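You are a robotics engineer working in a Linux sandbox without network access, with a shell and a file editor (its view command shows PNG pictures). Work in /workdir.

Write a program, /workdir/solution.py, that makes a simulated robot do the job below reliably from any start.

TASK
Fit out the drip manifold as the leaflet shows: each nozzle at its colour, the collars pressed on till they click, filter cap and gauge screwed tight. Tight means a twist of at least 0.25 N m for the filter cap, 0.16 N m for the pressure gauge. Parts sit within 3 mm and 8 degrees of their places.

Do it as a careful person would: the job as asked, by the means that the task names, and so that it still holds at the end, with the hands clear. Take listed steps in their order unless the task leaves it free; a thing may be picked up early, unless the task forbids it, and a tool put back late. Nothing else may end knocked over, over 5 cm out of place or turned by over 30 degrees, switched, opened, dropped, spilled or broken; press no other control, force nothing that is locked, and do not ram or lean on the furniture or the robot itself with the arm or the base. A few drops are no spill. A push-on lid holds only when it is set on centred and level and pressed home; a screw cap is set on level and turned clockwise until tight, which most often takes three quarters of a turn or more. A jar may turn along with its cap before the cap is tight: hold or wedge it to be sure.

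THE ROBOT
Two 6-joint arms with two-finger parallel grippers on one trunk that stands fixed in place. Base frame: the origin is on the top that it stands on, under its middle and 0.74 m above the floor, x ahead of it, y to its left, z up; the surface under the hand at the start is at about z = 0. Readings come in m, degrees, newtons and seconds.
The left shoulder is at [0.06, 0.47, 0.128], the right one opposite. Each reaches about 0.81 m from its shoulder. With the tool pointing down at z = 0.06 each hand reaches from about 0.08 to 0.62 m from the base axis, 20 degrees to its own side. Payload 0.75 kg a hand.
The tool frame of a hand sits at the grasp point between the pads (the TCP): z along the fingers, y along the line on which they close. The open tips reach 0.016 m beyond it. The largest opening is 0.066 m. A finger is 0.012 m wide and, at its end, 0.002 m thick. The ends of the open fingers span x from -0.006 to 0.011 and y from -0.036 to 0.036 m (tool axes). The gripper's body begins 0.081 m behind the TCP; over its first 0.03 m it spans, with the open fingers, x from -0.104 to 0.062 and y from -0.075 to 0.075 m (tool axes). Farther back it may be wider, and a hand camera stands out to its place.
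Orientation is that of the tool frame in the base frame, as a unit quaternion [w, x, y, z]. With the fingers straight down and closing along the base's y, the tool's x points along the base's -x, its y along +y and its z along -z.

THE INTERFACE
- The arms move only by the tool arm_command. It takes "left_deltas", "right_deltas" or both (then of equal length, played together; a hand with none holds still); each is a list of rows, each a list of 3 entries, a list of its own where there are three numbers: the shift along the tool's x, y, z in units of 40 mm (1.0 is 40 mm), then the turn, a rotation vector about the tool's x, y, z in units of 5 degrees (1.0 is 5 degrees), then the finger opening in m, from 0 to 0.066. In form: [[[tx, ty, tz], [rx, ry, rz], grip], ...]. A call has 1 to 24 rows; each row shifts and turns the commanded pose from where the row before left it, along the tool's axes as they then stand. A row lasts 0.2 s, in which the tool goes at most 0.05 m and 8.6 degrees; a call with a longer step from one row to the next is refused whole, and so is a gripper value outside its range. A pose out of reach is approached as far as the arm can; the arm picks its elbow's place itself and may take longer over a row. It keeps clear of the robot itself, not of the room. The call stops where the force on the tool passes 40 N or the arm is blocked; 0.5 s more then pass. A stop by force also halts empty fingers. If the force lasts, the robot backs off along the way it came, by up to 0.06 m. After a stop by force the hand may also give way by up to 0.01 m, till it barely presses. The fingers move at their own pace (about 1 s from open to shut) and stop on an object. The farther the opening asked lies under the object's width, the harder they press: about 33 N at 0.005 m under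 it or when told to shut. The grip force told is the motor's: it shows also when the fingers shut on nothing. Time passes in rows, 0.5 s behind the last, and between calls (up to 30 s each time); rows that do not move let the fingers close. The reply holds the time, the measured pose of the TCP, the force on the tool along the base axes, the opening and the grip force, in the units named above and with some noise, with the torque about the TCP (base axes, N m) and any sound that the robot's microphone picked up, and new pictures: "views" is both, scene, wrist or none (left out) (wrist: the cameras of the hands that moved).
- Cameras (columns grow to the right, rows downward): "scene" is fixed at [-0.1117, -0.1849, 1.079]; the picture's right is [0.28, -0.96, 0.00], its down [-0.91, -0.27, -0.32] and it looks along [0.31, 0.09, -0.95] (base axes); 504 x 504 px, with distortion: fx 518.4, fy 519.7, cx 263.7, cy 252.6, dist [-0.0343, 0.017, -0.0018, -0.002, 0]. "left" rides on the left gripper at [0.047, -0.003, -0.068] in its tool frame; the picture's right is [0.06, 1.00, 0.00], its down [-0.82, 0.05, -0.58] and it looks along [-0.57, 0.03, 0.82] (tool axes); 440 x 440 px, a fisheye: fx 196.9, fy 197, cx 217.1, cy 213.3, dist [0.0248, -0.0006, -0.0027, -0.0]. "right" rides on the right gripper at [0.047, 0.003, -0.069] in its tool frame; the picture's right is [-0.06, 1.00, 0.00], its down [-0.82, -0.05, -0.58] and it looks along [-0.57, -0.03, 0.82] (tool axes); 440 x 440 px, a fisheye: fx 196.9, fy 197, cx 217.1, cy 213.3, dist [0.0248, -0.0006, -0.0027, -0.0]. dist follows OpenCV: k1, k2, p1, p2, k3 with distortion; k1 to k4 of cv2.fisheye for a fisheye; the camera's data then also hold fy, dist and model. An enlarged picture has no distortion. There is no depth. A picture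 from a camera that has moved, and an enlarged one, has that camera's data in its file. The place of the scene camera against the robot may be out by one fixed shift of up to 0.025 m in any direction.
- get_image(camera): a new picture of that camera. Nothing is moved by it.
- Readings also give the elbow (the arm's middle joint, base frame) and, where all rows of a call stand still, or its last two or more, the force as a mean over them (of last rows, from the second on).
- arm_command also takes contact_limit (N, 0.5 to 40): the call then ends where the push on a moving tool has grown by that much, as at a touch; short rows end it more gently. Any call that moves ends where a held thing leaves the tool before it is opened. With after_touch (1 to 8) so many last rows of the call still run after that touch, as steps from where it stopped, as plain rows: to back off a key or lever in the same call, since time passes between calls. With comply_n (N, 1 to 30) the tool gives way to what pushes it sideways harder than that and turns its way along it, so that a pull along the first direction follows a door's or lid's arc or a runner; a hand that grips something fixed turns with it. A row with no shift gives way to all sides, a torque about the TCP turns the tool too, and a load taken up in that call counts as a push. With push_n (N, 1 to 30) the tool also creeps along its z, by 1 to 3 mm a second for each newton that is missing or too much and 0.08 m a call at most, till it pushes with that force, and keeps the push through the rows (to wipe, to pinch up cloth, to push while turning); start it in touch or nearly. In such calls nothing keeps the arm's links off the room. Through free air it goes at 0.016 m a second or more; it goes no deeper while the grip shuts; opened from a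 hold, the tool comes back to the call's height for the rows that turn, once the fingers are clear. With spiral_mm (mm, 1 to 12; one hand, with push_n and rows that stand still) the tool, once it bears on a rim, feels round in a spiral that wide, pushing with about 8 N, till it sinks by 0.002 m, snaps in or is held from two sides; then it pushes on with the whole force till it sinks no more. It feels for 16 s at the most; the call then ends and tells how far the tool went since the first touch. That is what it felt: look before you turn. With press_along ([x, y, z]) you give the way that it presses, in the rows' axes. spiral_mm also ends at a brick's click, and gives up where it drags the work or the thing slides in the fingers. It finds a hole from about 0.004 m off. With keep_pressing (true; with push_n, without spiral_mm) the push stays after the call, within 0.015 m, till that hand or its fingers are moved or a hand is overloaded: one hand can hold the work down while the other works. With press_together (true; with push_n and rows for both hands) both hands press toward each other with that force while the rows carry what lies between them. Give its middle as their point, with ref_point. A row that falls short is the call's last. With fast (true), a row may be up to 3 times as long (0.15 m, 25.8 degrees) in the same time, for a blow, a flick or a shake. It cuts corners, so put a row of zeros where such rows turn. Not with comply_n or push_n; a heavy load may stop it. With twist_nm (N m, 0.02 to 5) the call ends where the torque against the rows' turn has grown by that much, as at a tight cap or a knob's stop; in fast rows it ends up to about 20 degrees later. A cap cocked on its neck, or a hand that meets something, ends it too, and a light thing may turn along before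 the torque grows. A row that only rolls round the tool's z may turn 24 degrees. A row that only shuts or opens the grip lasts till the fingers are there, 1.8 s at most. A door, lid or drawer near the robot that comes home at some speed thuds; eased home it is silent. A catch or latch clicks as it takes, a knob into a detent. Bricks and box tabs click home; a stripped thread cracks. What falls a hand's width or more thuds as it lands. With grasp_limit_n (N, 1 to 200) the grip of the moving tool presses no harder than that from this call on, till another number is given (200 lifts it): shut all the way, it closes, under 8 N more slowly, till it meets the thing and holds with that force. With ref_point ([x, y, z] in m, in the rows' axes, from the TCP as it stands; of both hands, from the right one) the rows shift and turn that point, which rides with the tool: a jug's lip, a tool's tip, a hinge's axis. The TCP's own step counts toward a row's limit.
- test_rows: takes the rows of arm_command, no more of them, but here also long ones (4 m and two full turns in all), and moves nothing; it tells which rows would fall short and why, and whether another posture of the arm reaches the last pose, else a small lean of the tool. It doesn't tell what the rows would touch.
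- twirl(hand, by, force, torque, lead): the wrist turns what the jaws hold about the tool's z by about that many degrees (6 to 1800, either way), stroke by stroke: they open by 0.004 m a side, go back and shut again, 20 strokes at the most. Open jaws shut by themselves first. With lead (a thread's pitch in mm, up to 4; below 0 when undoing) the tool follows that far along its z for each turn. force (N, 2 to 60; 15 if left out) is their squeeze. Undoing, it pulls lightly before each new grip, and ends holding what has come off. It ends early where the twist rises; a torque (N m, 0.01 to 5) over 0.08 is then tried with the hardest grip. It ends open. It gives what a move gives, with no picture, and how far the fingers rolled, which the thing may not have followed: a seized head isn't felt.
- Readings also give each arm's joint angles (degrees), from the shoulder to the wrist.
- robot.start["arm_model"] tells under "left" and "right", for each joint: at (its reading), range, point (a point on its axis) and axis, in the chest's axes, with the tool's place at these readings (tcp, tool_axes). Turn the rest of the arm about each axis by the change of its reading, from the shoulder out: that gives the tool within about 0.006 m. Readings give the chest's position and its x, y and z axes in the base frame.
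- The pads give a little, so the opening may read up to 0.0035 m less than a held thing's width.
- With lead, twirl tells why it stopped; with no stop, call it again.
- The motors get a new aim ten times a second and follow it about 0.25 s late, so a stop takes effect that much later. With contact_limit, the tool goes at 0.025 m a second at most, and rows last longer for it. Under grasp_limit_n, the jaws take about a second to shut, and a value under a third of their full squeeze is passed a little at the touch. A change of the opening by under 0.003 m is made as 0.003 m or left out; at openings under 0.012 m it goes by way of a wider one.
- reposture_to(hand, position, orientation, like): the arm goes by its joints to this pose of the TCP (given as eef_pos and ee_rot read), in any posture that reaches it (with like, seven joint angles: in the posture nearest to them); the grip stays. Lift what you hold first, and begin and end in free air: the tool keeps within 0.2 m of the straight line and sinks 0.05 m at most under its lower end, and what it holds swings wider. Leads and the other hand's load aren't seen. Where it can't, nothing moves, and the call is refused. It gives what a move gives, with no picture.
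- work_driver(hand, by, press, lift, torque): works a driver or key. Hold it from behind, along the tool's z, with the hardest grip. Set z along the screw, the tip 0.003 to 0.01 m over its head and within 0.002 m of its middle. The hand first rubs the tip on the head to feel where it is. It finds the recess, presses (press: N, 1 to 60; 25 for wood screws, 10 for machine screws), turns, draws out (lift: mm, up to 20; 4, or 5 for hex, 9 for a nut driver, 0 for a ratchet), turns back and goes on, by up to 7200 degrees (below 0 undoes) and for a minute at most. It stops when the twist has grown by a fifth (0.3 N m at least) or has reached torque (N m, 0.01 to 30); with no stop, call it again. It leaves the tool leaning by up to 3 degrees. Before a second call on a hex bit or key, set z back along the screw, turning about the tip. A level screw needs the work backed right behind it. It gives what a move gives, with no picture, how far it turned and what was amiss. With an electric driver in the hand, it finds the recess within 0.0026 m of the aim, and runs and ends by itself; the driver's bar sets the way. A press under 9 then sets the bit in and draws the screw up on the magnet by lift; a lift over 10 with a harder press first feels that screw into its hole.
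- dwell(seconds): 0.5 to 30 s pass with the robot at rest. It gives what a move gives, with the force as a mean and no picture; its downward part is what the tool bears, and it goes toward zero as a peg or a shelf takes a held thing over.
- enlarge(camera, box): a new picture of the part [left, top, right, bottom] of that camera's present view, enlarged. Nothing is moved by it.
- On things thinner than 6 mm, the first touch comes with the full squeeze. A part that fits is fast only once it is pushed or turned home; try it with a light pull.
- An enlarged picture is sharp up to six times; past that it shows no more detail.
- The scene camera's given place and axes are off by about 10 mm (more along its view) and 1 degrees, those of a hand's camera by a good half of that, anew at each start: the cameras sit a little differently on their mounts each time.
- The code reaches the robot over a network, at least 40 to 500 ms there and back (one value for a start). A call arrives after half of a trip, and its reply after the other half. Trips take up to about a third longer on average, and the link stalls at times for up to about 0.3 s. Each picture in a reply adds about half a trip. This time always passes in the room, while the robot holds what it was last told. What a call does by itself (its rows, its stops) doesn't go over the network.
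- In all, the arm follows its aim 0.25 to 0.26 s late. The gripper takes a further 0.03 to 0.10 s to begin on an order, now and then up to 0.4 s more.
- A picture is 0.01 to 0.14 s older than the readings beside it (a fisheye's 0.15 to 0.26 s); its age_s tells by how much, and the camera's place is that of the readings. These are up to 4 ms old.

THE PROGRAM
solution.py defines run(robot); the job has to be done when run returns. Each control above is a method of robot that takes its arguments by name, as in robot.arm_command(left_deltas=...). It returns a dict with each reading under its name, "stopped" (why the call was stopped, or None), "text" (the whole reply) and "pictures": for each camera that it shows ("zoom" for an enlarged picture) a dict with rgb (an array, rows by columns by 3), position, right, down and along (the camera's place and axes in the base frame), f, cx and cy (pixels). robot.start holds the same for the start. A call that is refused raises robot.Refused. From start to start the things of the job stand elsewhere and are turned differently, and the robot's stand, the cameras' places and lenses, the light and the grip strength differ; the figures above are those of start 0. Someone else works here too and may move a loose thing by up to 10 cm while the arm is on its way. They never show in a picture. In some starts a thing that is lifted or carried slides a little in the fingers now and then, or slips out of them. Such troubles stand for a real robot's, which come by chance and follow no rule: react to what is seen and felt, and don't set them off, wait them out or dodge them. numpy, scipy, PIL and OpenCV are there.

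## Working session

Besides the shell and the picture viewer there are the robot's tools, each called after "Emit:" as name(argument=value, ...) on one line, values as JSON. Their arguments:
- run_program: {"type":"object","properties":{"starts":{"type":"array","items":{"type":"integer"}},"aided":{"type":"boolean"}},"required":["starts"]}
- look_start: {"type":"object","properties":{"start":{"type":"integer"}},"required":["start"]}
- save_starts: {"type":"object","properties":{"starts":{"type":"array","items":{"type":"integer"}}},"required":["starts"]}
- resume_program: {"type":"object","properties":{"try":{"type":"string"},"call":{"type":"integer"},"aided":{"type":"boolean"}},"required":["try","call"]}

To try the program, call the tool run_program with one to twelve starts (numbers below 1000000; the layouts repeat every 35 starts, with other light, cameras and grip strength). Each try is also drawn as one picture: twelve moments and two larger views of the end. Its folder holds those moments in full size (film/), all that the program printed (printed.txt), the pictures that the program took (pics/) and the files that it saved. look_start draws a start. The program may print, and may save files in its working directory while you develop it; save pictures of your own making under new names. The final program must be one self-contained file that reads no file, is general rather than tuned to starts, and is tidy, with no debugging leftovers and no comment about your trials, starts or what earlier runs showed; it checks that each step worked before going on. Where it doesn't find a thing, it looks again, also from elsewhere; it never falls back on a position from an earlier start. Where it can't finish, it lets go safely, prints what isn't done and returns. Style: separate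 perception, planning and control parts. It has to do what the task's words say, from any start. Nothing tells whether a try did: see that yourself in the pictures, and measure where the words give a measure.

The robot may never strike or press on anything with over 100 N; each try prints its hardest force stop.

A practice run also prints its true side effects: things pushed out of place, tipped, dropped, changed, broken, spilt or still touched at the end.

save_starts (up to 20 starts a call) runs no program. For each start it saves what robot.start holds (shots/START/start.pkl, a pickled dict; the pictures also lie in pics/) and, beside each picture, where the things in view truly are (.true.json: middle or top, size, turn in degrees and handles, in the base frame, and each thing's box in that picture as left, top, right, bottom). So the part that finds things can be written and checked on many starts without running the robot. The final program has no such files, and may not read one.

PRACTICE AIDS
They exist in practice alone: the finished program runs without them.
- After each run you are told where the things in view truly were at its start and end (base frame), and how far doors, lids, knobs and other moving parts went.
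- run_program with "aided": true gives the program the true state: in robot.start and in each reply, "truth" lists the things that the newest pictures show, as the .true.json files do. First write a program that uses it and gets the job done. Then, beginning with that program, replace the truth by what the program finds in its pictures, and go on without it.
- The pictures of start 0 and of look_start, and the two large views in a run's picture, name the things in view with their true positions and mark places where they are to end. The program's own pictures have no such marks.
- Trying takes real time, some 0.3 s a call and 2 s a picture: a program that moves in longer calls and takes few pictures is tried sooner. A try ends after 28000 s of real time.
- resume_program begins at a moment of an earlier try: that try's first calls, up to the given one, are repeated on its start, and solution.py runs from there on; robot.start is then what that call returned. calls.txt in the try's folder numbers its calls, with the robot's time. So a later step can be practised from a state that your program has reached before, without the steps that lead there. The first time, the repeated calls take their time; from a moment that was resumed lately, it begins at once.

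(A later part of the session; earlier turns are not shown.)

```bash
cd /workdir; cat mk.sh; wc -l src/*.py; ls
```

```text
#!/bin/bash
# usage: mk.sh [extra files] -> solution.py (dev build);  mk.sh final -> clean build
cd /workdir/src; F="a_geom.py b_vision.py c_kin.py d_models.py e_calib.py e_parts.py f_plan.py f_grasp.py g_servo.py h_job.py i_steps.py"
if [ "$1" = final ]; then cat $F | grep -v '#DEV$' > ../solution.py; else cat $F dev.py "$@" > ../solution.py; fi; python -m py_compile ../solution.py
    89 src/a_geom.py
   316 src/b_vision.py
    80 src/c_kin.py
    32 src/cam.py
   190 src/d_models.py
    61 src/dev.py
   141 src/e_calib.py
   182 src/e_parts.py
    34 src/explib.py
   155 src/f_grasp.py
   186 src/f_plan.py
   290 src/g_servo.py
   223 src/h_job.py
   385 src/i_steps.py
    57 src/x_do.py
    13 src/x_ring.py
    22 src/x_run.py
    17 src/x_stir.py
     7 src/x_t.py
    17 src/x_tq.py
  2497 total
__pycache__
mk.sh
pics
runs
shots
solution.py
src
start0
tools
v
```

```bash
cd /workdir; cat src/i_steps.py
```

```text
# ----------------------------------------------------------------------------
# The job
# ----------------------------------------------------------------------------

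PATIENCE = 12                   # tries in a row
ROLL_END = 150 * DEG
WRIST_FRICTION = 0.08           # the part of the torque reading, in N m, that may never arrive at the fingers


class Fitter:
    """Takes the parts one by one to their seats, and deals with what goes wrong on the way."""

    def __init__(self, cell, steps):
        self.cell, self.steps = cell, steps
        self.arm = self.thing = self.held = None        # the hand that holds a part, that part, and its pose in the tool
        self.lost_near = None                           # where a part has gone missing
        self.shunned = []                               # tool poses at which something has failed

    def next_seats(self):
        """The empty seats of the first step that is not done."""
        empty = ([seat for seat in step if seat.thing is None] for step in self.steps)
        return next(filter(None, empty), [])

    def work(self):
        """Goes on till all is done, or till many tries in a row have brought the job no farther."""
        farthest, patience = 0, PATIENCE
        while self.next_seats() and patience:
            try:
                self.handle_one(self.next_seats())
            except Setback as setback:
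                print(f"Trying again: {setback}")
                self.recover()
            patience = PATIENCE if len(self.cell.fitted) > farthest else patience - 1
            farthest = max(farthest, len(self.cell.fitted))

    def handle_one(self, seats):
        """Fits one part, or sets one down so that it can be taken in a better way."""
        cell = self.cell
        self.find_parts(seats)
        thing, seat, goal, (_, grasp, arm) = self.choose(seats)
        note("==", seat and seat.name, arm.side, thing.middle / MM, thing.tilt / DEG, "lean", angle_between(grasp.pose.axis, -UP) / DEG)  #DEV
        self.pick(arm, thing, grasp)
        if seat is None:
            self.set_down(goal)
            return
        self.put_on(seat, goal)
        cell.fitted.append(thing)
        seat.thing = thing
        self.shunned.clear()
        print(f"Fitted: {seat.name}")

    # Choosing what to do

    def at_hand(self, seats):
        wanted = [(seat.kind, seat.colour) for seat in seats]
        return [thing for thing in self.cell.loose if (thing.kind, thing.colour) in wanted]

    def find_parts(self, seats):
        cell = self.cell
        if self.lost_near is not None:
            around = [self.lost_near * [1, 1, 0] + at(x, y).p for x, y in ((0, 0), (-70, 70), (70, -70))]
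            cell.search(seats, around, thorough=True)
            self.lost_near = None
        if not self.at_hand(seats):
            cell.search(seats, cell.on_table(FIRST_SEARCH), thorough=False)
            cell.search(seats, cell.on_table(SECOND_SEARCH), thorough=True)
        if not self.at_hand(seats):
            raise Setback(f"no part was found for the {seats[0].name}")

    def in_the_way(self, arm, thing):
        """The obstacles at a part's goal. The ring is let go with one finger right beside the screen."""
        return self.cell.obstacles(arm, [thing] + (self.cell.fitted if thing.kind is RING else []))

    def plan(self, thing, goal, stands_for=None):
        """The best way, as (cost, grasp, arm), to bring a thing to a goal, or None."""
        options, listed = [], stands_for or thing
        for arm in self.cell.arms:
            if max(level_distance(place, arm.linkage.shoulder) for place in (thing.middle, goal.poses[0].p)) < 0.72:
                move = plan_move(arm.linkage, thing, goal, self.cell.obstacles(arm, [listed]), self.in_the_way(arm, listed),
                                 arm.joints, self.shunned)
                options.append(move and (move[0] + 0.4 * (arm is not self.cell.active), move[1], arm))
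        return cheapest(options)

    def choose(self, seats):
        """A thing, its seat (None if it is only to be set down), its goal, and the way there."""
        bench = self.cell.bench
        things = sorted(self.at_hand(seats), key=lambda thing: (thing.tilt > 20 * DEG, -thing.middle[1]))
        pairs = [(thing, [seat for seat in seats if seat.colour == thing.colour][:2]) for thing in things]
        for thing, fitting in pairs:
            for seat in fitting:
                way = self.plan(thing, seat_goal(seat, bench))
                if way:
                    return thing, seat, seat_goal(seat, bench), way
        for thing, fitting in pairs:
            for goal in self.stopovers(thing, fitting[0]):
                way = self.plan(thing, goal)
                if way:
                    return thing, None, goal, way
        raise Setback(f"no way was found to take a {things[0].kind.name} to its seat")

    def stopovers(self, thing, seat):
        """Goals on the table from which a part can be taken to its seat, or where it is at least nearer to upright."""
        kind, final = thing.kind, seat_goal(seat, self.cell.bench)
        spots_near = self.cell.free_spots(0.5 * (thing.middle + self.cell.bench(at(-260, seat.y).p)))
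        for rest in kind.stopovers:
            for spot in spots_near:
                headings = [heading for heading in (YAWS[::3] if rest[0] else YAWS[:1])
                            if self.plan(Thing(kind, kind.resting(spot + rest[1] * UP, rest[0], heading)), final, thing)]
                if headings and rest[0]:
                    yield table_goal(kind, spot, rest, headings)
                elif headings or rest[0] < thing.tilt - 45 * DEG:
                    yield table_goal(kind, spot, rest)

    # Taking and carrying

    def pick(self, arm, thing, grasp):
        cell, kind = self.cell, thing.kind
        cell.travel(arm, level_frame(thing.pose) @ grasp.pose @ Pose(-(grasp.back + 0.015) * UP), opening=grasp.opening)
        self.look_again(arm, thing)
        frame = level_frame(thing.pose)
        tool = frame @ grasp.pose
        self.shunned.append(tool)
        near = tool @ Pose(-grasp.back * UP)
        arm.go(near)
        arm.centre(near, tolerance=0.8 * MM)
        arm.go(tool @ at(z=-4), 0.008)
        for _ in range(3):
            if np.linalg.norm(arm.miss(tool)) > 1.5 * MM:
                arm.advance(arm.miss(tool), tool, learn=False)
        note("pick miss", arm.miss(tool) / MM, (arm.joints / DEG).round())  #DEV
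        if np.linalg.norm(arm.miss(tool)) > 4 * MM:
            arm.go(near, 0.008)
            raise Setback(f"the fingers do not get round the {kind.name}")
        held = aligned(arm.tool.inv @ frame, [0, 1, 0])
        arm.set_fingers(0, kind.squeeze)
        note("gap", arm.gap / MM, arm.reading("gripper_force"))  #DEV
        if not arm.grips(kind):
            arm.set_fingers(grasp.opening)
            arm.go(near, 0.008)
            raise Setback(f"the fingers did not get hold of the {kind.name}")
        cell.loose.remove(thing)
        self.arm, self.thing, self.held = arm, thing, held.shifted([0, kind.aside - held(kind.grips[0] * UP)[1], 0])
        self.shunned.pop()
        arm.go(arm.tool.shifted(0.03 * UP), 0.008)

    def look_again(self, arm, thing):
        """Finds a part anew from close by; it may have been moved since it was seen."""
        cell, point = self.cell, thing.middle
        view = arm.look_at(point, thing.kind.size + 0.018)
        seen = recognise(view, thing.kind, thing.colour, view.pose.p, point, cell.floors(point), cell.blockers(point, thing), thing.pose)
        if seen is None:
            cell.loose.remove(thing)
            self.shunned.append(arm.tool)
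            self.lost_near = point
            raise Setback(f"a {thing.kind.name} is no longer where it was")
        before, thing.pose = thing.pose, seen.pose
        if level_distance(point, thing.middle) > 0.008 or np.linalg.norm(level_frame(before).step_to(level_frame(seen.pose))[3:]) > 12 * DEG:
            raise Setback(f"a {thing.kind.name} lies otherwise than it seemed to")

    def hover(self, goal):
        """Carries the held part over a goal and sees how it sits in the fingers. Returns its pose there and the picture."""
        cell, arm, kind = self.cell, self.arm, self.thing.kind
        for _ in range(4):
            self.check_hold()
            placing = plan_placing(arm.linkage, kind, self.held, goal, self.in_the_way(arm, self.thing), arm.joints, self.shunned)
            if placing is None:
                raise Setback(f"the {kind.name} cannot be put there as it is held")
            place = placing[1]
            cell.travel(arm, (place @ self.held.inv).shifted(goal.rise * UP), load=load_balls(kind, self.held))
            view = arm.look_at([arm.tool(self.held(kind.middle)), place.p + goal.rise * UP - 0.025 * UP], max(kind.size + 0.006, 0.036))
            self.check_hold()
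            before, seen = self.held, find_held(view, kind, self.held)
            if seen is None:
                self.shunned.append(place @ self.held.inv)
                continue
            self.held = seen
            if np.linalg.norm(seen.p - before.p) < 0.006 and angle_between(seen.axis, before.axis) < 8 * DEG:
                return place, view
        raise Setback(f"it is not clear how the {kind.name} sits in the fingers")

    def check_hold(self):
        if not self.arm.holding:
            raise Setback(f"the {self.thing.kind.name} has left the fingers")

    def let_go(self, rise):
        """Opens the fingers a little and draws the hand up. Returns the arm."""
        arm, kind = self.arm, self.thing.kind
        self.thing.pose = arm.tool @ self.held
        self.arm = self.thing = self.held = None
        arm.set_fingers(kind.width + (0.0034 if kind is RING else 0.008))
        arm.go(arm.tool.shifted(rise * UP), 0.01)
        return arm

    def set_down(self, goal):
        place, _ = self.hover(goal)
        self.arm.sink(place @ self.held.inv, [place.p[2] + 0.004], self.held.p)
        self.check_hold()
        self.cell.loose.append(self.thing)
        self.let_go(0.04)

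    # Fitting

    def put_on(self, seat, goal):
        """Lowers the held part on its seat, makes it fast in the way of its kind, and sees that it sits there."""
        cell, arm, thing, kind = self.cell, self.arm, self.thing, seat.kind
        for _ in range(3):
            place, view = self.hover(goal)
            if seat.twist and (np.hypot(*self.held.p[:2]) > 3.5 * MM or angle_between(self.held.axis, -UP) > 5 * DEG):
                raise Setback(f"the {kind.name} is held askew")
            carried = [(kind.shape, view.tool @ self.held)]
            if kind is COLLAR:
                self.check_nozzle(seat, view, carried)
            bench = find_bench(view, cell.bench, shapes(cell.fitted) + carried)
            target = place.shifted(bench.p - cell.bench.p) @ self.held.inv
            clicks = cell.link.clicks
            height = arm.sink(target, seat.gates, self.held.p)
            self.check_hold()
            # A collar that is round its nozzle is not drawn up again, as it may take the nozzle along.
            if height < (0.014 if kind is COLLAR else SEATED):
                break
            self.shunned.append(target)
            arm.go(target.shifted(goal.rise * UP), 0.008)
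        else:
            raise Setback(f"the {seat.name} does not go on")
        if seat.twist:
            self.screw(seat, bench)
        elif kind is COLLAR and height < SEATED:
            self.press_till_click(arm, self.held.p, clicks, (16, 26))
        self.let_go(goal.rise)
        self.finish(arm, thing, seat, bench, clicks)

    def check_nozzle(self, seat, view, carried):
        """Makes sure that the nozzle under a collar's seat is still there; if not, its seat counts as empty again."""
        cell = self.cell
        below = next(other for step in self.steps for other in step if other.kind is NOZZLE and other.y == seat.y)
        if is_gone(view, below.thing, [(MANIFOLD, cell.bench)] + shapes(cell.fitted, below.thing) + carried):
            cell.fitted.remove(below.thing)
            self.lost_near, below.thing = below.thing.middle, None
            raise Setback(f"the {below.name} is gone")

    def finish(self, arm, thing, seat, bench, clicks):
        """Looks at a part that was let go on its seat, and pushes a ring or a collar home where it is not yet."""
        cell, kind, home = self.cell, seat.kind, seat.pose(bench, seat.home)
        for _ in range(4):
            view = arm.look_at(home(kind.middle), kind.size + 0.016)
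            pose = find_on_seat(view, seat, bench, [(MANIFOLD, bench)] + shapes(cell.fitted))
            if pose is None:
                break
            thing.pose = pose
            sits = np.linalg.norm(pose.p - home.p) < 3 * MM and angle_between(pose.axis, UP) < 6 * DEG
            if sits and (kind is not COLLAR or cell.link.clicks > clicks):
                thing.pose = seat.pose(cell.bench, seat.home)
                return
            if kind not in (RING, COLLAR):
                break
            self.push_down(arm, thing, seat, bench, clicks)
        if pose is None:
            self.lost_near = home.p
        else:
            cell.loose.append(thing)
        raise Setback(f"the {seat.name} does not sit as it should")

    def push_down(self, arm, thing, seat, bench, clicks):
        """Pushes on a ring or a collar with both fingertips, one on either side of what it goes round."""
        cell, kind = self.cell, seat.kind
        opening, top = (0.046, seat.home + kind.height) if kind is RING else (0.018, seat.landing + kind.height)
        body, obstacles, options = Body(arm.linkage, opening), cell.obstacles(arm), []
        for yaw in YAWS:
            for lean in np.array([0, -12, 12]) * DEG:
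                axes = tool_axes(yaw, lean)
                tool = Pose(seat.pose(bench, top + 5 * MM * abs(np.sin(lean))).p - axes @ PAD, axes)
                cost = rate_poses(body, [tool, tool.shifted(0.05 * UP)], obstacles, arm.joints, 0.3 * MM)
                if cost is not None:
                    options.append((cost + 10 * abs(lean) + 15 * abs(thing.pose.axis @ tool_axes(yaw)[:, 0]), tool))
        if not options:
            raise Setback(f"the {seat.name} cannot be reached")
        tool = cheapest(options)[1]
        above = tool.shifted((seat.gates[0] + 0.02 - top) * UP)
        cell.travel(arm, above, 0.01)
        arm.set_fingers(opening)
        arm.sink(tool, [seat.gates[0]] + [NECK_TOP * MM] * (kind is RING))
        if kind is COLLAR:
            self.press_till_click(arm, PAD, clicks, (18, 28, 36))
        else:
            arm.press(5, PAD)
        arm.go(above, 0.01)
        arm.set_fingers(OPEN)

    def press_till_click(self, arm, point, clicks, forces):
        for force in forces:
            if self.cell.link.clicks == clicks:
                arm.press(force, point)

    def screw(self, seat, bench):
        """Turns the held part on, stroke by stroke, and then slowly till the wrist feels that it is tight."""
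        arm, kind = self.arm, seat.kind
        centre, grip = seat.pose(bench, 0).p, arm.tool.p[2] - seat.landing

        def regrip(foot, squeeze):
            arm.set_fingers(kind.width + 0.009)
            arm.roll(-ROLL_END - arm.roll_angle)
            tool = Pose(centre + (foot + grip) * UP, turn_between(arm.tool.axis, -UP) @ arm.tool.R)
            arm.advance(arm.miss(tool, TIP * UP), tool, TIP * UP)
            arm.centre(tool, TIP * UP, 0.7 * MM)
            arm.set_fingers(0, squeeze)
            self.check_hold()

        arm.press(4, self.held.p)
        turned = 0.0
        for _ in range(8):
            start = arm.roll_angle
            stopped = arm.roll(ROLL_END - start, (23 if turned < 750 * DEG else 8) * DEG, twist_nm=0.6 * seat.twist + 0.03)
            turned += arm.roll_angle - start
            note("stroke", turned / DEG, arm.reading("wrist_torque"), arm.reading("wrist_force"), (arm.tool(TIP * UP) - centre) / MM)  #DEV
            regrip(max(seat.home, seat.landing - PITCH * turned / (2 * np.pi)), 200 if stopped else 12)
            if stopped and self.tighten(1.5 * seat.twist + WRIST_FRICTION):
                return
        raise Setback(f"the {kind.name} does not get tight")

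    def tighten(self, torque):
        """Turns on in small steps; returns whether the torque was reached."""
        trace = []  #DEV
        for _ in range(40):
            felt = abs(self.arm.reading("wrist_torque")[2])
            trace.append(felt)  #DEV
            if felt > torque:
                break
            self.arm.roll(np.clip((torque - felt) / 0.06, 1.5, 5) * DEG)
        note("tighten", np.array(trace))  #DEV
        return felt > torque

    # After a setback

    def recover(self):
        """Sets down what is still held, and takes the hand up."""
        arm = self.cell.active
        try:
            if self.thing is not None and self.arm.holding:
                self.put_aside()
        except Setback as setback:
            print(f"Letting go: {setback}")
        if arm is None:
            return
        if self.thing is not None:
            self.lost_near = arm.tool.p
            self.arm = self.thing = self.held = None
            self.cell.link.call("dwell", seconds=2)
        if arm.opening == 0:
            arm.set_fingers(arm.gap + 0.009)
        try:
            self.cell.lift(arm)
        except Setback as setback:
            print(f"The hand stays where it is: {setback}")

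    def put_aside(self):
        arm, kind = self.arm, self.thing.kind
        if self.thing.kind in SCREWED and arm.tool(self.held.p)[2] < NECK_TOP * MM and abs(self.cell.bench.inv(arm.tool.p)[0]) < 0.01:
            raise Setback(f"the {kind.name} is on its thread")
        self.cell.lift(arm)
        for rest, drop, spot in product(kind.stopovers, (0, 4 * MM, 9 * MM), self.cell.free_spots(arm.tool.p)):
            goal = table_goal(kind, spot, rest, drop=drop)
            if plan_placing(arm.linkage, kind, self.held, goal, self.in_the_way(arm, self.thing), arm.joints):
                return self.set_down(goal)
        raise Setback(f"there is no place to set the {kind.name} down")


def run(robot):
    cell = Cell(robot)
    steps = None
    try:
        steps = leaflet_steps(cell.calibrate())
        cell.search(sum(steps, []), cell.on_table(FIRST_SEARCH), thorough=False)
        survey_note(cell, steps)  #DEV
        Fitter(cell, steps).work()
    except Setback as setback:
        print(f"Giving up: {setback}")
    try:
        if cell.active is not None:
            cell.park(cell.active)
    except Setback as setback:
        print(f"The arm could not be parked: {setback}")
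    undone = ["all parts"] if steps is None else [seat.name for seat in sum(steps, []) if seat.thing is None]
    print("Not done: " + ", ".join(undone) if undone else "The manifold is fitted out.")
```

```bash
cd /workdir; cat src/d_models.py src/e_parts.py
```

```text
# ----------------------------------------------------------------------------
# What the things look like (sizes in mm)
# ----------------------------------------------------------------------------

def at(x=0.0, y=0.0, z=0.0):
    return Pose(np.array([x, y, z]) * MM)


# The manifold's frame lies on the table under its pipe, between outlets 3 and 4; y runs toward the filter.
PLATE = 16.3
NOZZLE_COLOURS = ("red", "yellow", "green")
OUTLET_Y = 115.0 - 46.0 * np.arange(6)
STUD_Y, HOUSING_Y = 177.8, 254.4
LABEL_FIELDS = np.array([(-40.1, y, PLATE) for y in OUTLET_Y]) * MM

OUTLET_TOP, STUD_TOP, SHOULDER, NECK_TOP = 73.7, 76.2, 75.6, 92.3
OUTLETS = [Lathe([(11, 42), (11, 55.6), (14.5, 55.6), (14.5, 64.7), (11, 64.7), (11, OUTLET_TOP), (6.12, OUTLET_TOP),
                  (5.1, 72.7), (5.1, 52), (0, 52)], rims=[2, 3, 5, 6, 7], walls=[2, 4], pose=at(y=y), around=40)
           for y in OUTLET_Y]
STUD = Lathe([(11, 50), (11, 66.1), (4.95, 66.1), (4.95, 75), (4, STUD_TOP), (0, STUD_TOP)], rims=[1, 2, 4],
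             walls=[0, 2], pose=at(y=STUD_Y))
HOUSING = Lathe([(23.8, PLATE), (23.8, 54.8), (26.7, 54.8), (26.7, SHOULDER), (20.8, SHOULDER), (20.8, NECK_TOP),
                 (16.95, NECK_TOP), (15.7, 91.1), (15.7, 54), (0, 54)], rims=[0, 2, 3, 5, 6, 7], walls=[0, 2, 4],
                pose=at(y=HOUSING_Y), around=64)
PIPE = Lathe([(0, -142), (16.4, -142), (16.4, 235), (0, 235)], rims=[], walls=[1],
             pose=Pose([0, 0, 35.7 * MM], about("x", -np.pi / 2)))


def manifold_shape():
    corners = [(-53.6, -164.8, PLATE), (53.6, -164.8, PLATE), (53.6, 305.1, PLATE), (-53.6, 305.1, PLATE)]
    label = [((-27.7, -140.3, PLATE), (-27.7, 140.3, PLATE))]
    label += [((-53, y, PLATE), (-27.7, y, PLATE)) for y in (-140.3, 140.3)]
    for y in OUTLET_Y:
        label += [((x, y - 16, PLATE), (x, y + 16, PLATE)) for x in (-49.55, -30.7)]
        label += [((-46.5, y + end, PLATE), (-33.7, y + end, PLATE)) for end in (-18.75, 18.75)]
    return Shape(Lines(list(zip(corners, np.roll(corners, 1, 0))), 12), Lines(label, 3.5), *OUTLETS, STUD, HOUSING, PIPE)


MANIFOLD = manifold_shape()


def frame_lines(width, depth, z=0.0, spacing=6):
    corners = np.array([(-1, -1, 0), (1, -1, 0), (1, 1, 0), (-1, 1, 0)]) * [width / 2, depth / 2, 0] + [0, 0, z]
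    return Lines(list(zip(corners, np.roll(corners, 1, 0))), spacing)


BLOCK_TOP = 16.0
BLOCK = Shape(frame_lines(122, 89, BLOCK_TOP, 4),
              *[Lathe([(5.3, BLOCK_TOP), (5.3, 3)], rims=[0], walls=[], pose=at(x, y), around=16)
                for x in (-41, 0, 41) for y in (-25, 25)])
LEAFLET_LEAN = Pose(R=about("y", 25 * DEG))         # its frame lies in the middle of its lower edge


def leaflet_shape(height):
    low, high = (LEAFLET_LEAN([[0, -212, z], [0, 212, z]]) for z in (0, height))
    return Shape(Lines([low, (low[0], high[0]), (low[1], high[1])], 5))


class Kind:
    """A sort of part. Its frame lies in the middle of its foot, with z up its axis.

    bulk: cylinders (radius, low, high) that enclose it. tints: its colours, which cover at least the share tinted of
    it. rests: the ways in which it comes to lie, each a tilt in degrees and the height of its middle; stopovers:
    those of them in which it can be set down. The fingertips take it aside of its axis, where it is width thick, with
    squeeze newtons; grips are the heights for that when they come from its end and from its side.
    """

    def __init__(self, name, lathe, bulk, tints, tinted, rests, stopovers, width, grips, squeeze, aside=0.0):
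        self.name, self.shape, self.bulk, self.tints, self.tinted = name, Shape(lathe), bulk, tints, tinted
        self.rests = [(tilt * DEG, height * MM) for tilt, height in rests]
        self.stopovers = [self.rests[i] for i in stopovers]
        self.width, self.grips, self.squeeze, self.aside = width * MM, np.array(grips) * MM, squeeze, aside * MM
        self.radius, self.height = lathe.profile.max(0)
        self.middle = UP * self.height / 2
        self.size = np.hypot(self.radius, self.height / 2)
        self.skin = np.vstack([lathe.circle[::4] * r + UP * z for a, b in zip(lathe.profile, lathe.profile[1:])
                               for r, z in np.linspace(a, b, int(np.linalg.norm(b - a) / (3 * MM)) + 3)[1:-1]])

    def tints_of(self, colour):
        return [colour] if colour else self.tints

    def resting(self, middle, tilt, heading=0.0):
        axes = about("z", heading) @ about("y", tilt)
        return Pose(middle - axes @ self.middle, axes)


SCREEN = Kind("filter screen",
              Lathe([(0, 0), (13.95, 0), (15.45, 2.4), (15.45, 9), (14.85, 9), (14.85, 53.6), (15.45, 53.6), (15.45, 59.5),
                     (13.95, 62), (0, 62)], rims=[1, 2, 3, 6, 7, 8], walls=[2, 4, 6]),
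              bulk=[(15.5, 0, 62)], tints=["orange"], tinted=0.08, rests=[(0, 31), (90, 15.4)], stopovers=[0, 1],
              width=30.5, grips=(48, 50), squeeze=15)
RING = Kind("sealing ring",
            Lathe([(22.6, 0), (27, 0), (27, 5), (21.4, 5), (21.4, 1.5), (22.6, 0)], rims=[1, 2, 3, 4], walls=[1], around=64),
            bulk=[(27, 0, 5)], tints=["coral"], tinted=0.5, rests=[(0, 18.5), (0, 2.5), (20, 14)], stopovers=[1],
            width=5.6, grips=(1, 1), squeeze=10, aside=24.2)
CAP = Kind("filter cap",
           Lathe([(0, 40), (22, 40), (22, 0), (27, 0), (27, 39.3), (26, 43.4), (15, 46.4), (0, 48)], rims=[2, 3, 5],
                 walls=[3, 4], around=64),
           bulk=[(27.5, 0, 48)], tints=["blue"], tinted=0.3, rests=[(0, 24), (90, 27), (180, 24)], stopovers=[0, 1],
           width=54, grips=(24, 22), squeeze=20)
GAUGE = Kind("pressure gauge",
             Lathe([(0, 9), (6.3, 9), (6.3, 0), (11, 0), (11, 18), (21, 18), (21, 33), (19.7, 34.2), (0, 34.2)],
                   rims=[2, 3, 5, 6, 7], walls=[3, 5], around=56),
             bulk=[(11, 0, 18), (21, 18, 34)], tints=["white", "grey"], tinted=0.4,
             rests=[(0, 17), (0, 25), (62, 18), (90, 21), (180, 17)], stopovers=[0, 2],
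             width=42, grips=(21, 26), squeeze=20)
NOZZLE = Kind("nozzle",
              Lathe([(0, 0), (3.6, 0), (4.85, 1.5), (4.85, 13), (10.5, 13), (10.5, 16), (6.05, 16), (6.05, 35), (2.9, 39.2),
                     (2.9, 44), (4, 44), (2.45, 52), (0, 52)], rims=[1, 4, 5, 10, 11], walls=[2, 4, 6, 7, 8, 10], around=40),
              bulk=[(5, 0, 13), (10.5, 13, 16), (6, 16, 37), (4, 37, 52)], tints=NOZZLE_COLOURS, tinted=0.5,
              rests=[(0, 27), (102, 8), (66, 15)], stopovers=[1], width=12, grips=(19, 26), squeeze=25)
COLLAR = Kind("lock collar",
              Lathe([(11.5, 0), (14.97, 0), (14.97, 16), (6.45, 16), (6.45, 13.2), (11.5, 13.2), (11.5, 0)],
                    rims=[0, 1, 2, 3], walls=[1]),
              bulk=[(15, 0, 16)], tints=["grey"], tinted=0.5, rests=[(0, 8), (180, 8), (90, 15)], stopovers=[0, 2],
              width=30, grips=(5, 8.5), squeeze=25)
KINDS = (RING, CAP, SCREEN, NOZZLE, COLLAR, GAUGE)
SCREWED = (CAP, GAUGE)
PITCH = 3 * MM


class Thing:
    """One part, and where it was last seen. Only nozzles have a colour."""

    def __init__(self, kind, pose, colour=None):
        self.kind, self.pose, self.colour = kind, pose, colour

    @property
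    def middle(self):
        return self.pose(self.kind.middle)

    @property
    def tilt(self):
        return angle_between(self.pose.axis, UP)


def shapes(things, without=None):
    return [(thing.kind.shape, thing.pose) for thing in things if thing is not without]


class Seat:
    """The place of one part on the manifold. Its heights are those of the part's foot.

    gates: where the part has to be well centred on its way down. landing: where it is to come to rest, before it is
    pressed or turned on to home. twist: the torque, in N m, that makes a screwed part tight.
    """

    def __init__(self, kind, y, gates, landing, home, colour=None, twist=None):
        self.kind, self.y, self.colour, self.twist = kind, y, colour, twist
        self.gates, self.landing, self.home = np.array(gates) * MM, landing * MM, home * MM
        self.thing = None               # the part that has been fitted here
        self.name = f"{colour or ''} {kind.name}".strip()
        if y in OUTLET_Y:
            self.name += f" at outlet {list(OUTLET_Y).index(y) + 1}"

    def pose(self, bench, height):
        return bench @ Pose([0, self.y * MM, height])


def leaflet_steps(colours):
    """The steps of the leaflet in their order; within a step the order is free."""
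    return [[Seat(SCREEN, HOUSING_Y, [NECK_TOP], 54, 54)],
            [Seat(RING, HOUSING_Y, [116], 106.5, SHOULDER)],
            [Seat(CAP, HOUSING_Y, [116, NECK_TOP], 89.3, 80.5, twist=0.25)],
            [Seat(GAUGE, STUD_Y, [STUD_TOP], 70.6, 66.1, twist=0.16)],
            [Seat(NOZZLE, y, [OUTLET_TOP], 60.7, 60.7, colour) for y, colour in zip(OUTLET_Y, colours)],
            [Seat(COLLAR, y, [113, 98], 66.5, 64.8) for y in OUTLET_Y]]


# Cuts through a finger, in the tool's frame: z, least and most x, least and most y beyond half the gap.
FINGER = np.array([[16.5, -1.3, 8.7, 0, 1.7], [-17, -13.3, 15.3, 3.3, 16.7], [-45, -23.4, 21, 6.1, 25], [-58, -28, 24, 7.4, 26]])


def finger_points(gap, side, step=6.0):
    """Points on the skin of one finger."""
    points = []
    for z in np.linspace(FINGER[0, 0], FINGER[-1, 0], int(np.ptp(FINGER[:, 0]) / step) + 1):
        x0, x1, y0, y1 = (np.interp(-z, -FINGER[:, 0], column) for column in FINGER[:, 1:].T)
        points += [(x, side * (y + gap / 2 / MM), z) for y in (y0, y1) for x in np.linspace(x0, x1, int((x1 - x0) / 12) + 2)]
    return np.array(points) * MM


def fingers_shape(gap):
    half, sides = gap / 2 / MM, (-1, 1)
    tips = [((8.66, s * half, 16.6), (-1.32, s * half, 16.6)) for s in sides]
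    inner = [((-1.32, s * half, 16.6), (-16.92, s * (half + 4.3), -27)) for s in sides]
    outer = [((8.66, s * (half + 1.68), 16.6), (15.34, s * (half + 16.72), -17)) for s in sides]
    return Shape(Lines(tips, 0.8), Lines(inner, 2.2), Lines(outer, 1.6))


# ----------------------------------------------------------------------------
# Perception: the loose parts, the leaflet and the nozzle block
# ----------------------------------------------------------------------------

def from_above(view, reach=300):
    """The same picture as a camera looking straight down would take it, with a pixel for each mm on the table."""
    focal, grid = view.pose.p[2] / MM, np.arange(-reach, reach + 1.0)
    axes = np.array([[0.0, -1, 0], [-1, 0, 0], [0, 0, -1]])
    pixels = view.pixels(np.dstack([*np.meshgrid(grid, grid), np.full((len(grid),) * 2, focal)]) @ axes @ view.pose.R)
    rgb = cv2.remap(view.rgb, pixels.astype(np.float32), None, cv2.INTER_CUBIC)
    above = View(dict(rgb=rgb, position=view.pose.p, right=axes[0], down=axes[1], along=axes[2], f=focal, cx=reach, cy=reach))
    above.hidden = ~view.shows(pixels)
    return above


def tint(view, name):
    """How much each pixel looks like a colour; grey and white are told from the table by their lack of warmth."""
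    if name in COLOURS:
        return has_colour(view.hsv, name).astype(np.float32)
    hue, saturation, value = np.moveaxis(view.hsv, -1, 0)
    warmth = np.log((view.smooth[..., 0] + 6) / (view.smooth[..., 2] + 6))
    wood = (np.abs(hue - 33) < 15) & (np.abs(saturation - 0.28) < 0.18) & ~view.hidden
    usual = np.median(warmth[wood]) if wood.sum() > 500 else 0.28
    grey = np.clip((usual - 0.08 - warmth) / 0.12, 0, 1) * (saturation < 0.45)
    return (grey * (value ** 2 if name == "white" else 1)).astype(np.float32)


def spots(above, kind, colour):
    """Where a colour stands out in a patch of about a kind's size: (strength, pixel) for each such place."""
    mask, seen = tint(above, colour), (~above.hidden).astype(np.float32)
    size = {NOZZLE: 6, RING: 20}.get(kind, 0.6 * kind.radius / MM)
    inner, outer = (cv2.GaussianBlur(mask * seen, (0, 0), s) / (cv2.GaussianBlur(seen, (0, 0), s) + 0.05) for s in (size, 2.2 * size))
    response = (inner - outer) * seen
    least = 0.04 if kind is RING else 0.12
    rows, columns = np.nonzero((response >= cv2.dilate(response, disc(size + 4))) & (response > least))
    return [(response[row, column] / least, np.array([column, row], float)) for row, column in zip(rows, columns)]


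def tinted_share(view, pixels, colours):
    pixels = pixels[view.shows(pixels)].round().astype(int)
    tinted = np.max([tint(view, name) for name in colours], axis=0)
    return float(tinted[pixels[:, 1], pixels[:, 0]].mean()) if len(pixels) > 5 else 0.0


def skin_pixels(view, thing, blockers):
    """Where a view would show points of a part's skin."""
    kind, pose = thing.kind, thing.pose
    points = kind.skin[~kind.shape.hides(pose.inv(view.pose.p), kind.skin)]
    for other, place in blockers:
        points = points[~other.hides(place.inv(view.pose.p), place.inv(pose(points)))]
    pixels = view.project(pose(points))
    return pixels[view.shows(pixels)]


def colour_share(view, thing, blockers):
    """The share of a part's visible skin that shows its colours."""
    return tinted_share(view, skin_pixels(view, thing, blockers), thing.kind.tints_of(thing.colour))


def is_gone(view, thing, blockers):
    """Whether a picture shows a part's place well, and hardly any of its colour there."""
    return len(skin_pixels(view, thing, blockers)) >= 20 and colour_share(view, thing, blockers) < 0.15


def best_fit(view, kind, guesses, reach, blockers=(), tries=3):
    """The best fit of a part from some guesses, each a pose and its information, which may be a reach off in the picture."""
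    starts = []
    for guess, information in guesses:
        scale = view.scale_at(guess(kind.middle))
        swung, score = shifted_to_edges(view, kind.shape, guess, min(reach * scale, 120), blockers, max(1.5, round(scale / 2500)))
        shift, ray = swung(kind.middle) - guess(kind.middle), unit(swung(kind.middle) - view.pose.p)
        pull = information[:3, :3] @ ray
        starts.append((score, guess.shifted(shift - ray * (pull @ shift) / (pull @ ray)), guess, information))
    fits = [fit_shape([view], kind.shape, start, information, (11, 8, 5, 3, 2.5, 2), blockers, guess, inner)
            for _, start, guess, information in sorted(starts, key=lambda start: -start[0])[:tries] for inner in (2.5, 99)]
    return max(fits, key=lambda fit: fit.support * min(1, fit.count / 30))


def first_good_fit(view, kind, likely, others, reach, blockers):
    """Fits the likely guesses, and the others only where those leave a doubt."""
    fit = best_fit(view, kind, likely, reach, blockers, 2)
    if fit.support < 0.7 and others:
        other = best_fit(view, kind, others, reach, blockers, 5)
        if other.support > fit.support + 0.04:
            return other
    return fit


def resting_guess(pose):
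    level = abs(pose.axis[2]) > 0.997
    if level:
        pose = pose_along(pose.p, np.sign(pose.axis[2]) * UP)
    return pose, spread([0.02, 0.02, 0.0025 if level else 0.004], 0.7 * DEG if level else 10 * DEG)


def recognise(view, kind, colour, eye, point, floors, blockers, last=None):
    """The part that a close picture shows where the ray from eye saw its colour at a point, or None.

    floors: the heights of what it may rest on. last: its pose at the last look, if it has been seen before.
    """
    guesses = [resting_guess(kind.resting(eye + (point - eye) * (floor + height - eye[2]) / (point[2] - eye[2]), tilt, heading * DEG))
               for floor in floors for tilt, height in kind.rests for heading in range(0, 360, 15 if np.sin(tilt) > 0.1 else 360)]
    likely = [guess for guess in guesses if guess[0].axis[2] > 0.997] if last is None else [resting_guess(last)]
    fit = first_good_fit(view, kind, likely, guesses, 0.018, blockers)
    thing = Thing(kind, fit.pose, colour)
    note("recognise", kind.name, fit.support, fit.count, colour_share(view, thing, blockers), thing.middle / MM, thing.tilt / DEG)  #DEV
    if fit.support < 0.52 or fit.count < 30 or colour_share(view, thing, blockers) < kind.tinted:
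        return None
    if kind is SCREEN and thing.tilt > 120 * DEG:
        thing.pose = kind.resting(thing.middle, 0)
    return thing


def find_held(view, kind, taken):
    """The pose of a held part in the tool's frame, given how it was taken; None where it is not seen."""
    axes = np.kron(np.eye(2), view.tool.R)
    information = axes @ spread([4 * MM, 1.5 * MM, 4 * MM], np.array([3, 8, 3]) * DEG) @ axes.T
    pad = Pose(PAD)
    slid = [(view.tool @ pad @ Pose(R=about("y", angle * DEG)) @ pad.inv @ taken @ at(z=slide), information)
            for angle in range(-48, 49, 12) for slide in range(4, -25, -4) if slide > -0.5 * kind.height / MM - 5]
    fit = first_good_fit(view, kind, [(view.tool @ taken, information)], slid, 0.004, ())
    note("held", fit.support, fit.count, taken.step_to(aligned(view.tool.inv @ fit.pose, [0, 1, 0])) / np.repeat([MM, DEG], 3))  #DEV
    return aligned(view.tool.inv @ fit.pose, [0, 1, 0]) if fit.support > 0.42 and fit.count > 25 else None


def find_bench(view, bench, blockers):
    """The manifold's frame, shifted to agree with a close picture of a part of it."""
    fit = fit_shape([view], MANIFOLD, bench, spread([2 * MM, 2 * MM, 1 * MM], 0.01 * DEG), (14, 10, 7, 5, 3, 2), blockers)
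    note("bench", fit.support, fit.count, (fit.pose.p - bench.p) / MM)  #DEV
    return fit.pose if fit.support > 0.35 and fit.count > 40 else bench


def find_on_seat(view, seat, bench, blockers):
    """The pose of a part that was left on its seat, at home or stuck above it; None where it is not seen there."""
    kind, information = seat.kind, spread([1.5 * MM, 1.5 * MM, 2.5 * MM], 4 * DEG)
    others = [seat.pose(bench, seat.home + rise * MM) for rise in (3, 6, 9, 13, 17, 22)]
    if kind in (RING, COLLAR):
        others += [kind.resting(seat.pose(bench, seat.home + rise * MM).p, tilt * DEG, heading * DEG)
                   for rise, tilt in ((12, 18), (20, 18), (7, 9)) for heading in range(0, 360, 30)]
    fit = first_good_fit(view, kind, [(seat.pose(bench, seat.home), information)], [(pose, information) for pose in others],
                         0.0015, blockers)
    note("on seat", fit.support, fit.count, seat.pose(bench, seat.home).step_to(fit.pose) / np.repeat([MM, DEG], 3))  #DEV
    return fit.pose if fit.support > 0.42 and fit.count > 25 else None


def find_block(above):
    """The best fit of the nozzle block to a view from above."""
    found = []
    for yaw in np.arange(0, 180, 4) * DEG:
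        guess = Pose(above.pose.p * [1, 1, 0], about("z", yaw))
        outline = Outline(above.unmasked(), BLOCK, above.pose.inv @ guess)
        shift, score = best_shift(above, outline, 230, 2.0, 1000)
        middle = above.at_height(above.project(guess(UP * BLOCK_TOP * MM)) + shift, BLOCK_TOP * MM)
        found.append((score, Pose(middle * [1, 1, 0], guess.R)))
    flat = spread([0.01, 0.01, 0.001], [0.2 * DEG, 0.2 * DEG, 5 * DEG])
    fit = max((fit_shape([above], BLOCK, pose, flat, (4, 3, 2)) for _, pose in sorted(found, key=lambda item: -item[0])[:4]),
              key=lambda fit: fit.support)
    pixels = above.project(fit.pose(np.array([(x, y, BLOCK_TOP) for x in range(-55, 56, 10) for y in range(-40, 41, 10)]) * MM))
    fit.support *= min(1, fit.count / 180) * tinted_share(above, pixels, ["grey"])
    note("block", fit.support, fit.count, fit.pose.p / MM)  #DEV
    return fit


def find_leaflet(views, bench):
    """The leaflet's frame, by a search over the places behind the manifold and a fit; None where it is not seen."""
    shape, best = leaflet_shape(200), (0.0, bench)
    points, tangents, _ = shape.edges(None)
    shifts = np.array([(x, y, 0) for x in np.arange(120, 290, 5) for y in np.arange(-80, 260, 6)]) * MM
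    for yaw in np.arange(-12, 13, 2) * DEG:
        axes = bench.R @ about("z", yaw)
        places, score = bench(shifts)[:, None] + points[::3] @ axes.T, 0
        for view in views:
            pixels = view.project(places)
            along = unit(view.project(places[len(places) // 2] + 1e-3 * tangents[::3] @ axes.T) - pixels[len(places) // 2])
            field = cv2.remap(view.grain(2.5), pixels.astype(np.float32), None, cv2.INTER_NEAREST)
            score = score + (field * np.c_[along[:, 1] ** 2 - along[:, 0] ** 2, -2 * along.prod(1)]).sum((1, 2))
        best = max(best, (score.max(), Pose(bench(shifts[score.argmax()]), axes)), key=lambda item: item[0])
    fit = fit_shape(views, shape, best[1], spread([0.01, 0.01, 0.002], [0.3 * DEG, 2 * DEG, 3 * DEG]), (5, 4, 3, 2))
    note("leaflet", fit.support, fit.count, bench.inv(fit.pose.p) / MM)  #DEV
    return Pose(fit.pose.p * [1, 1, 0], fit.pose.R) if fit.support > 0.35 else None
```

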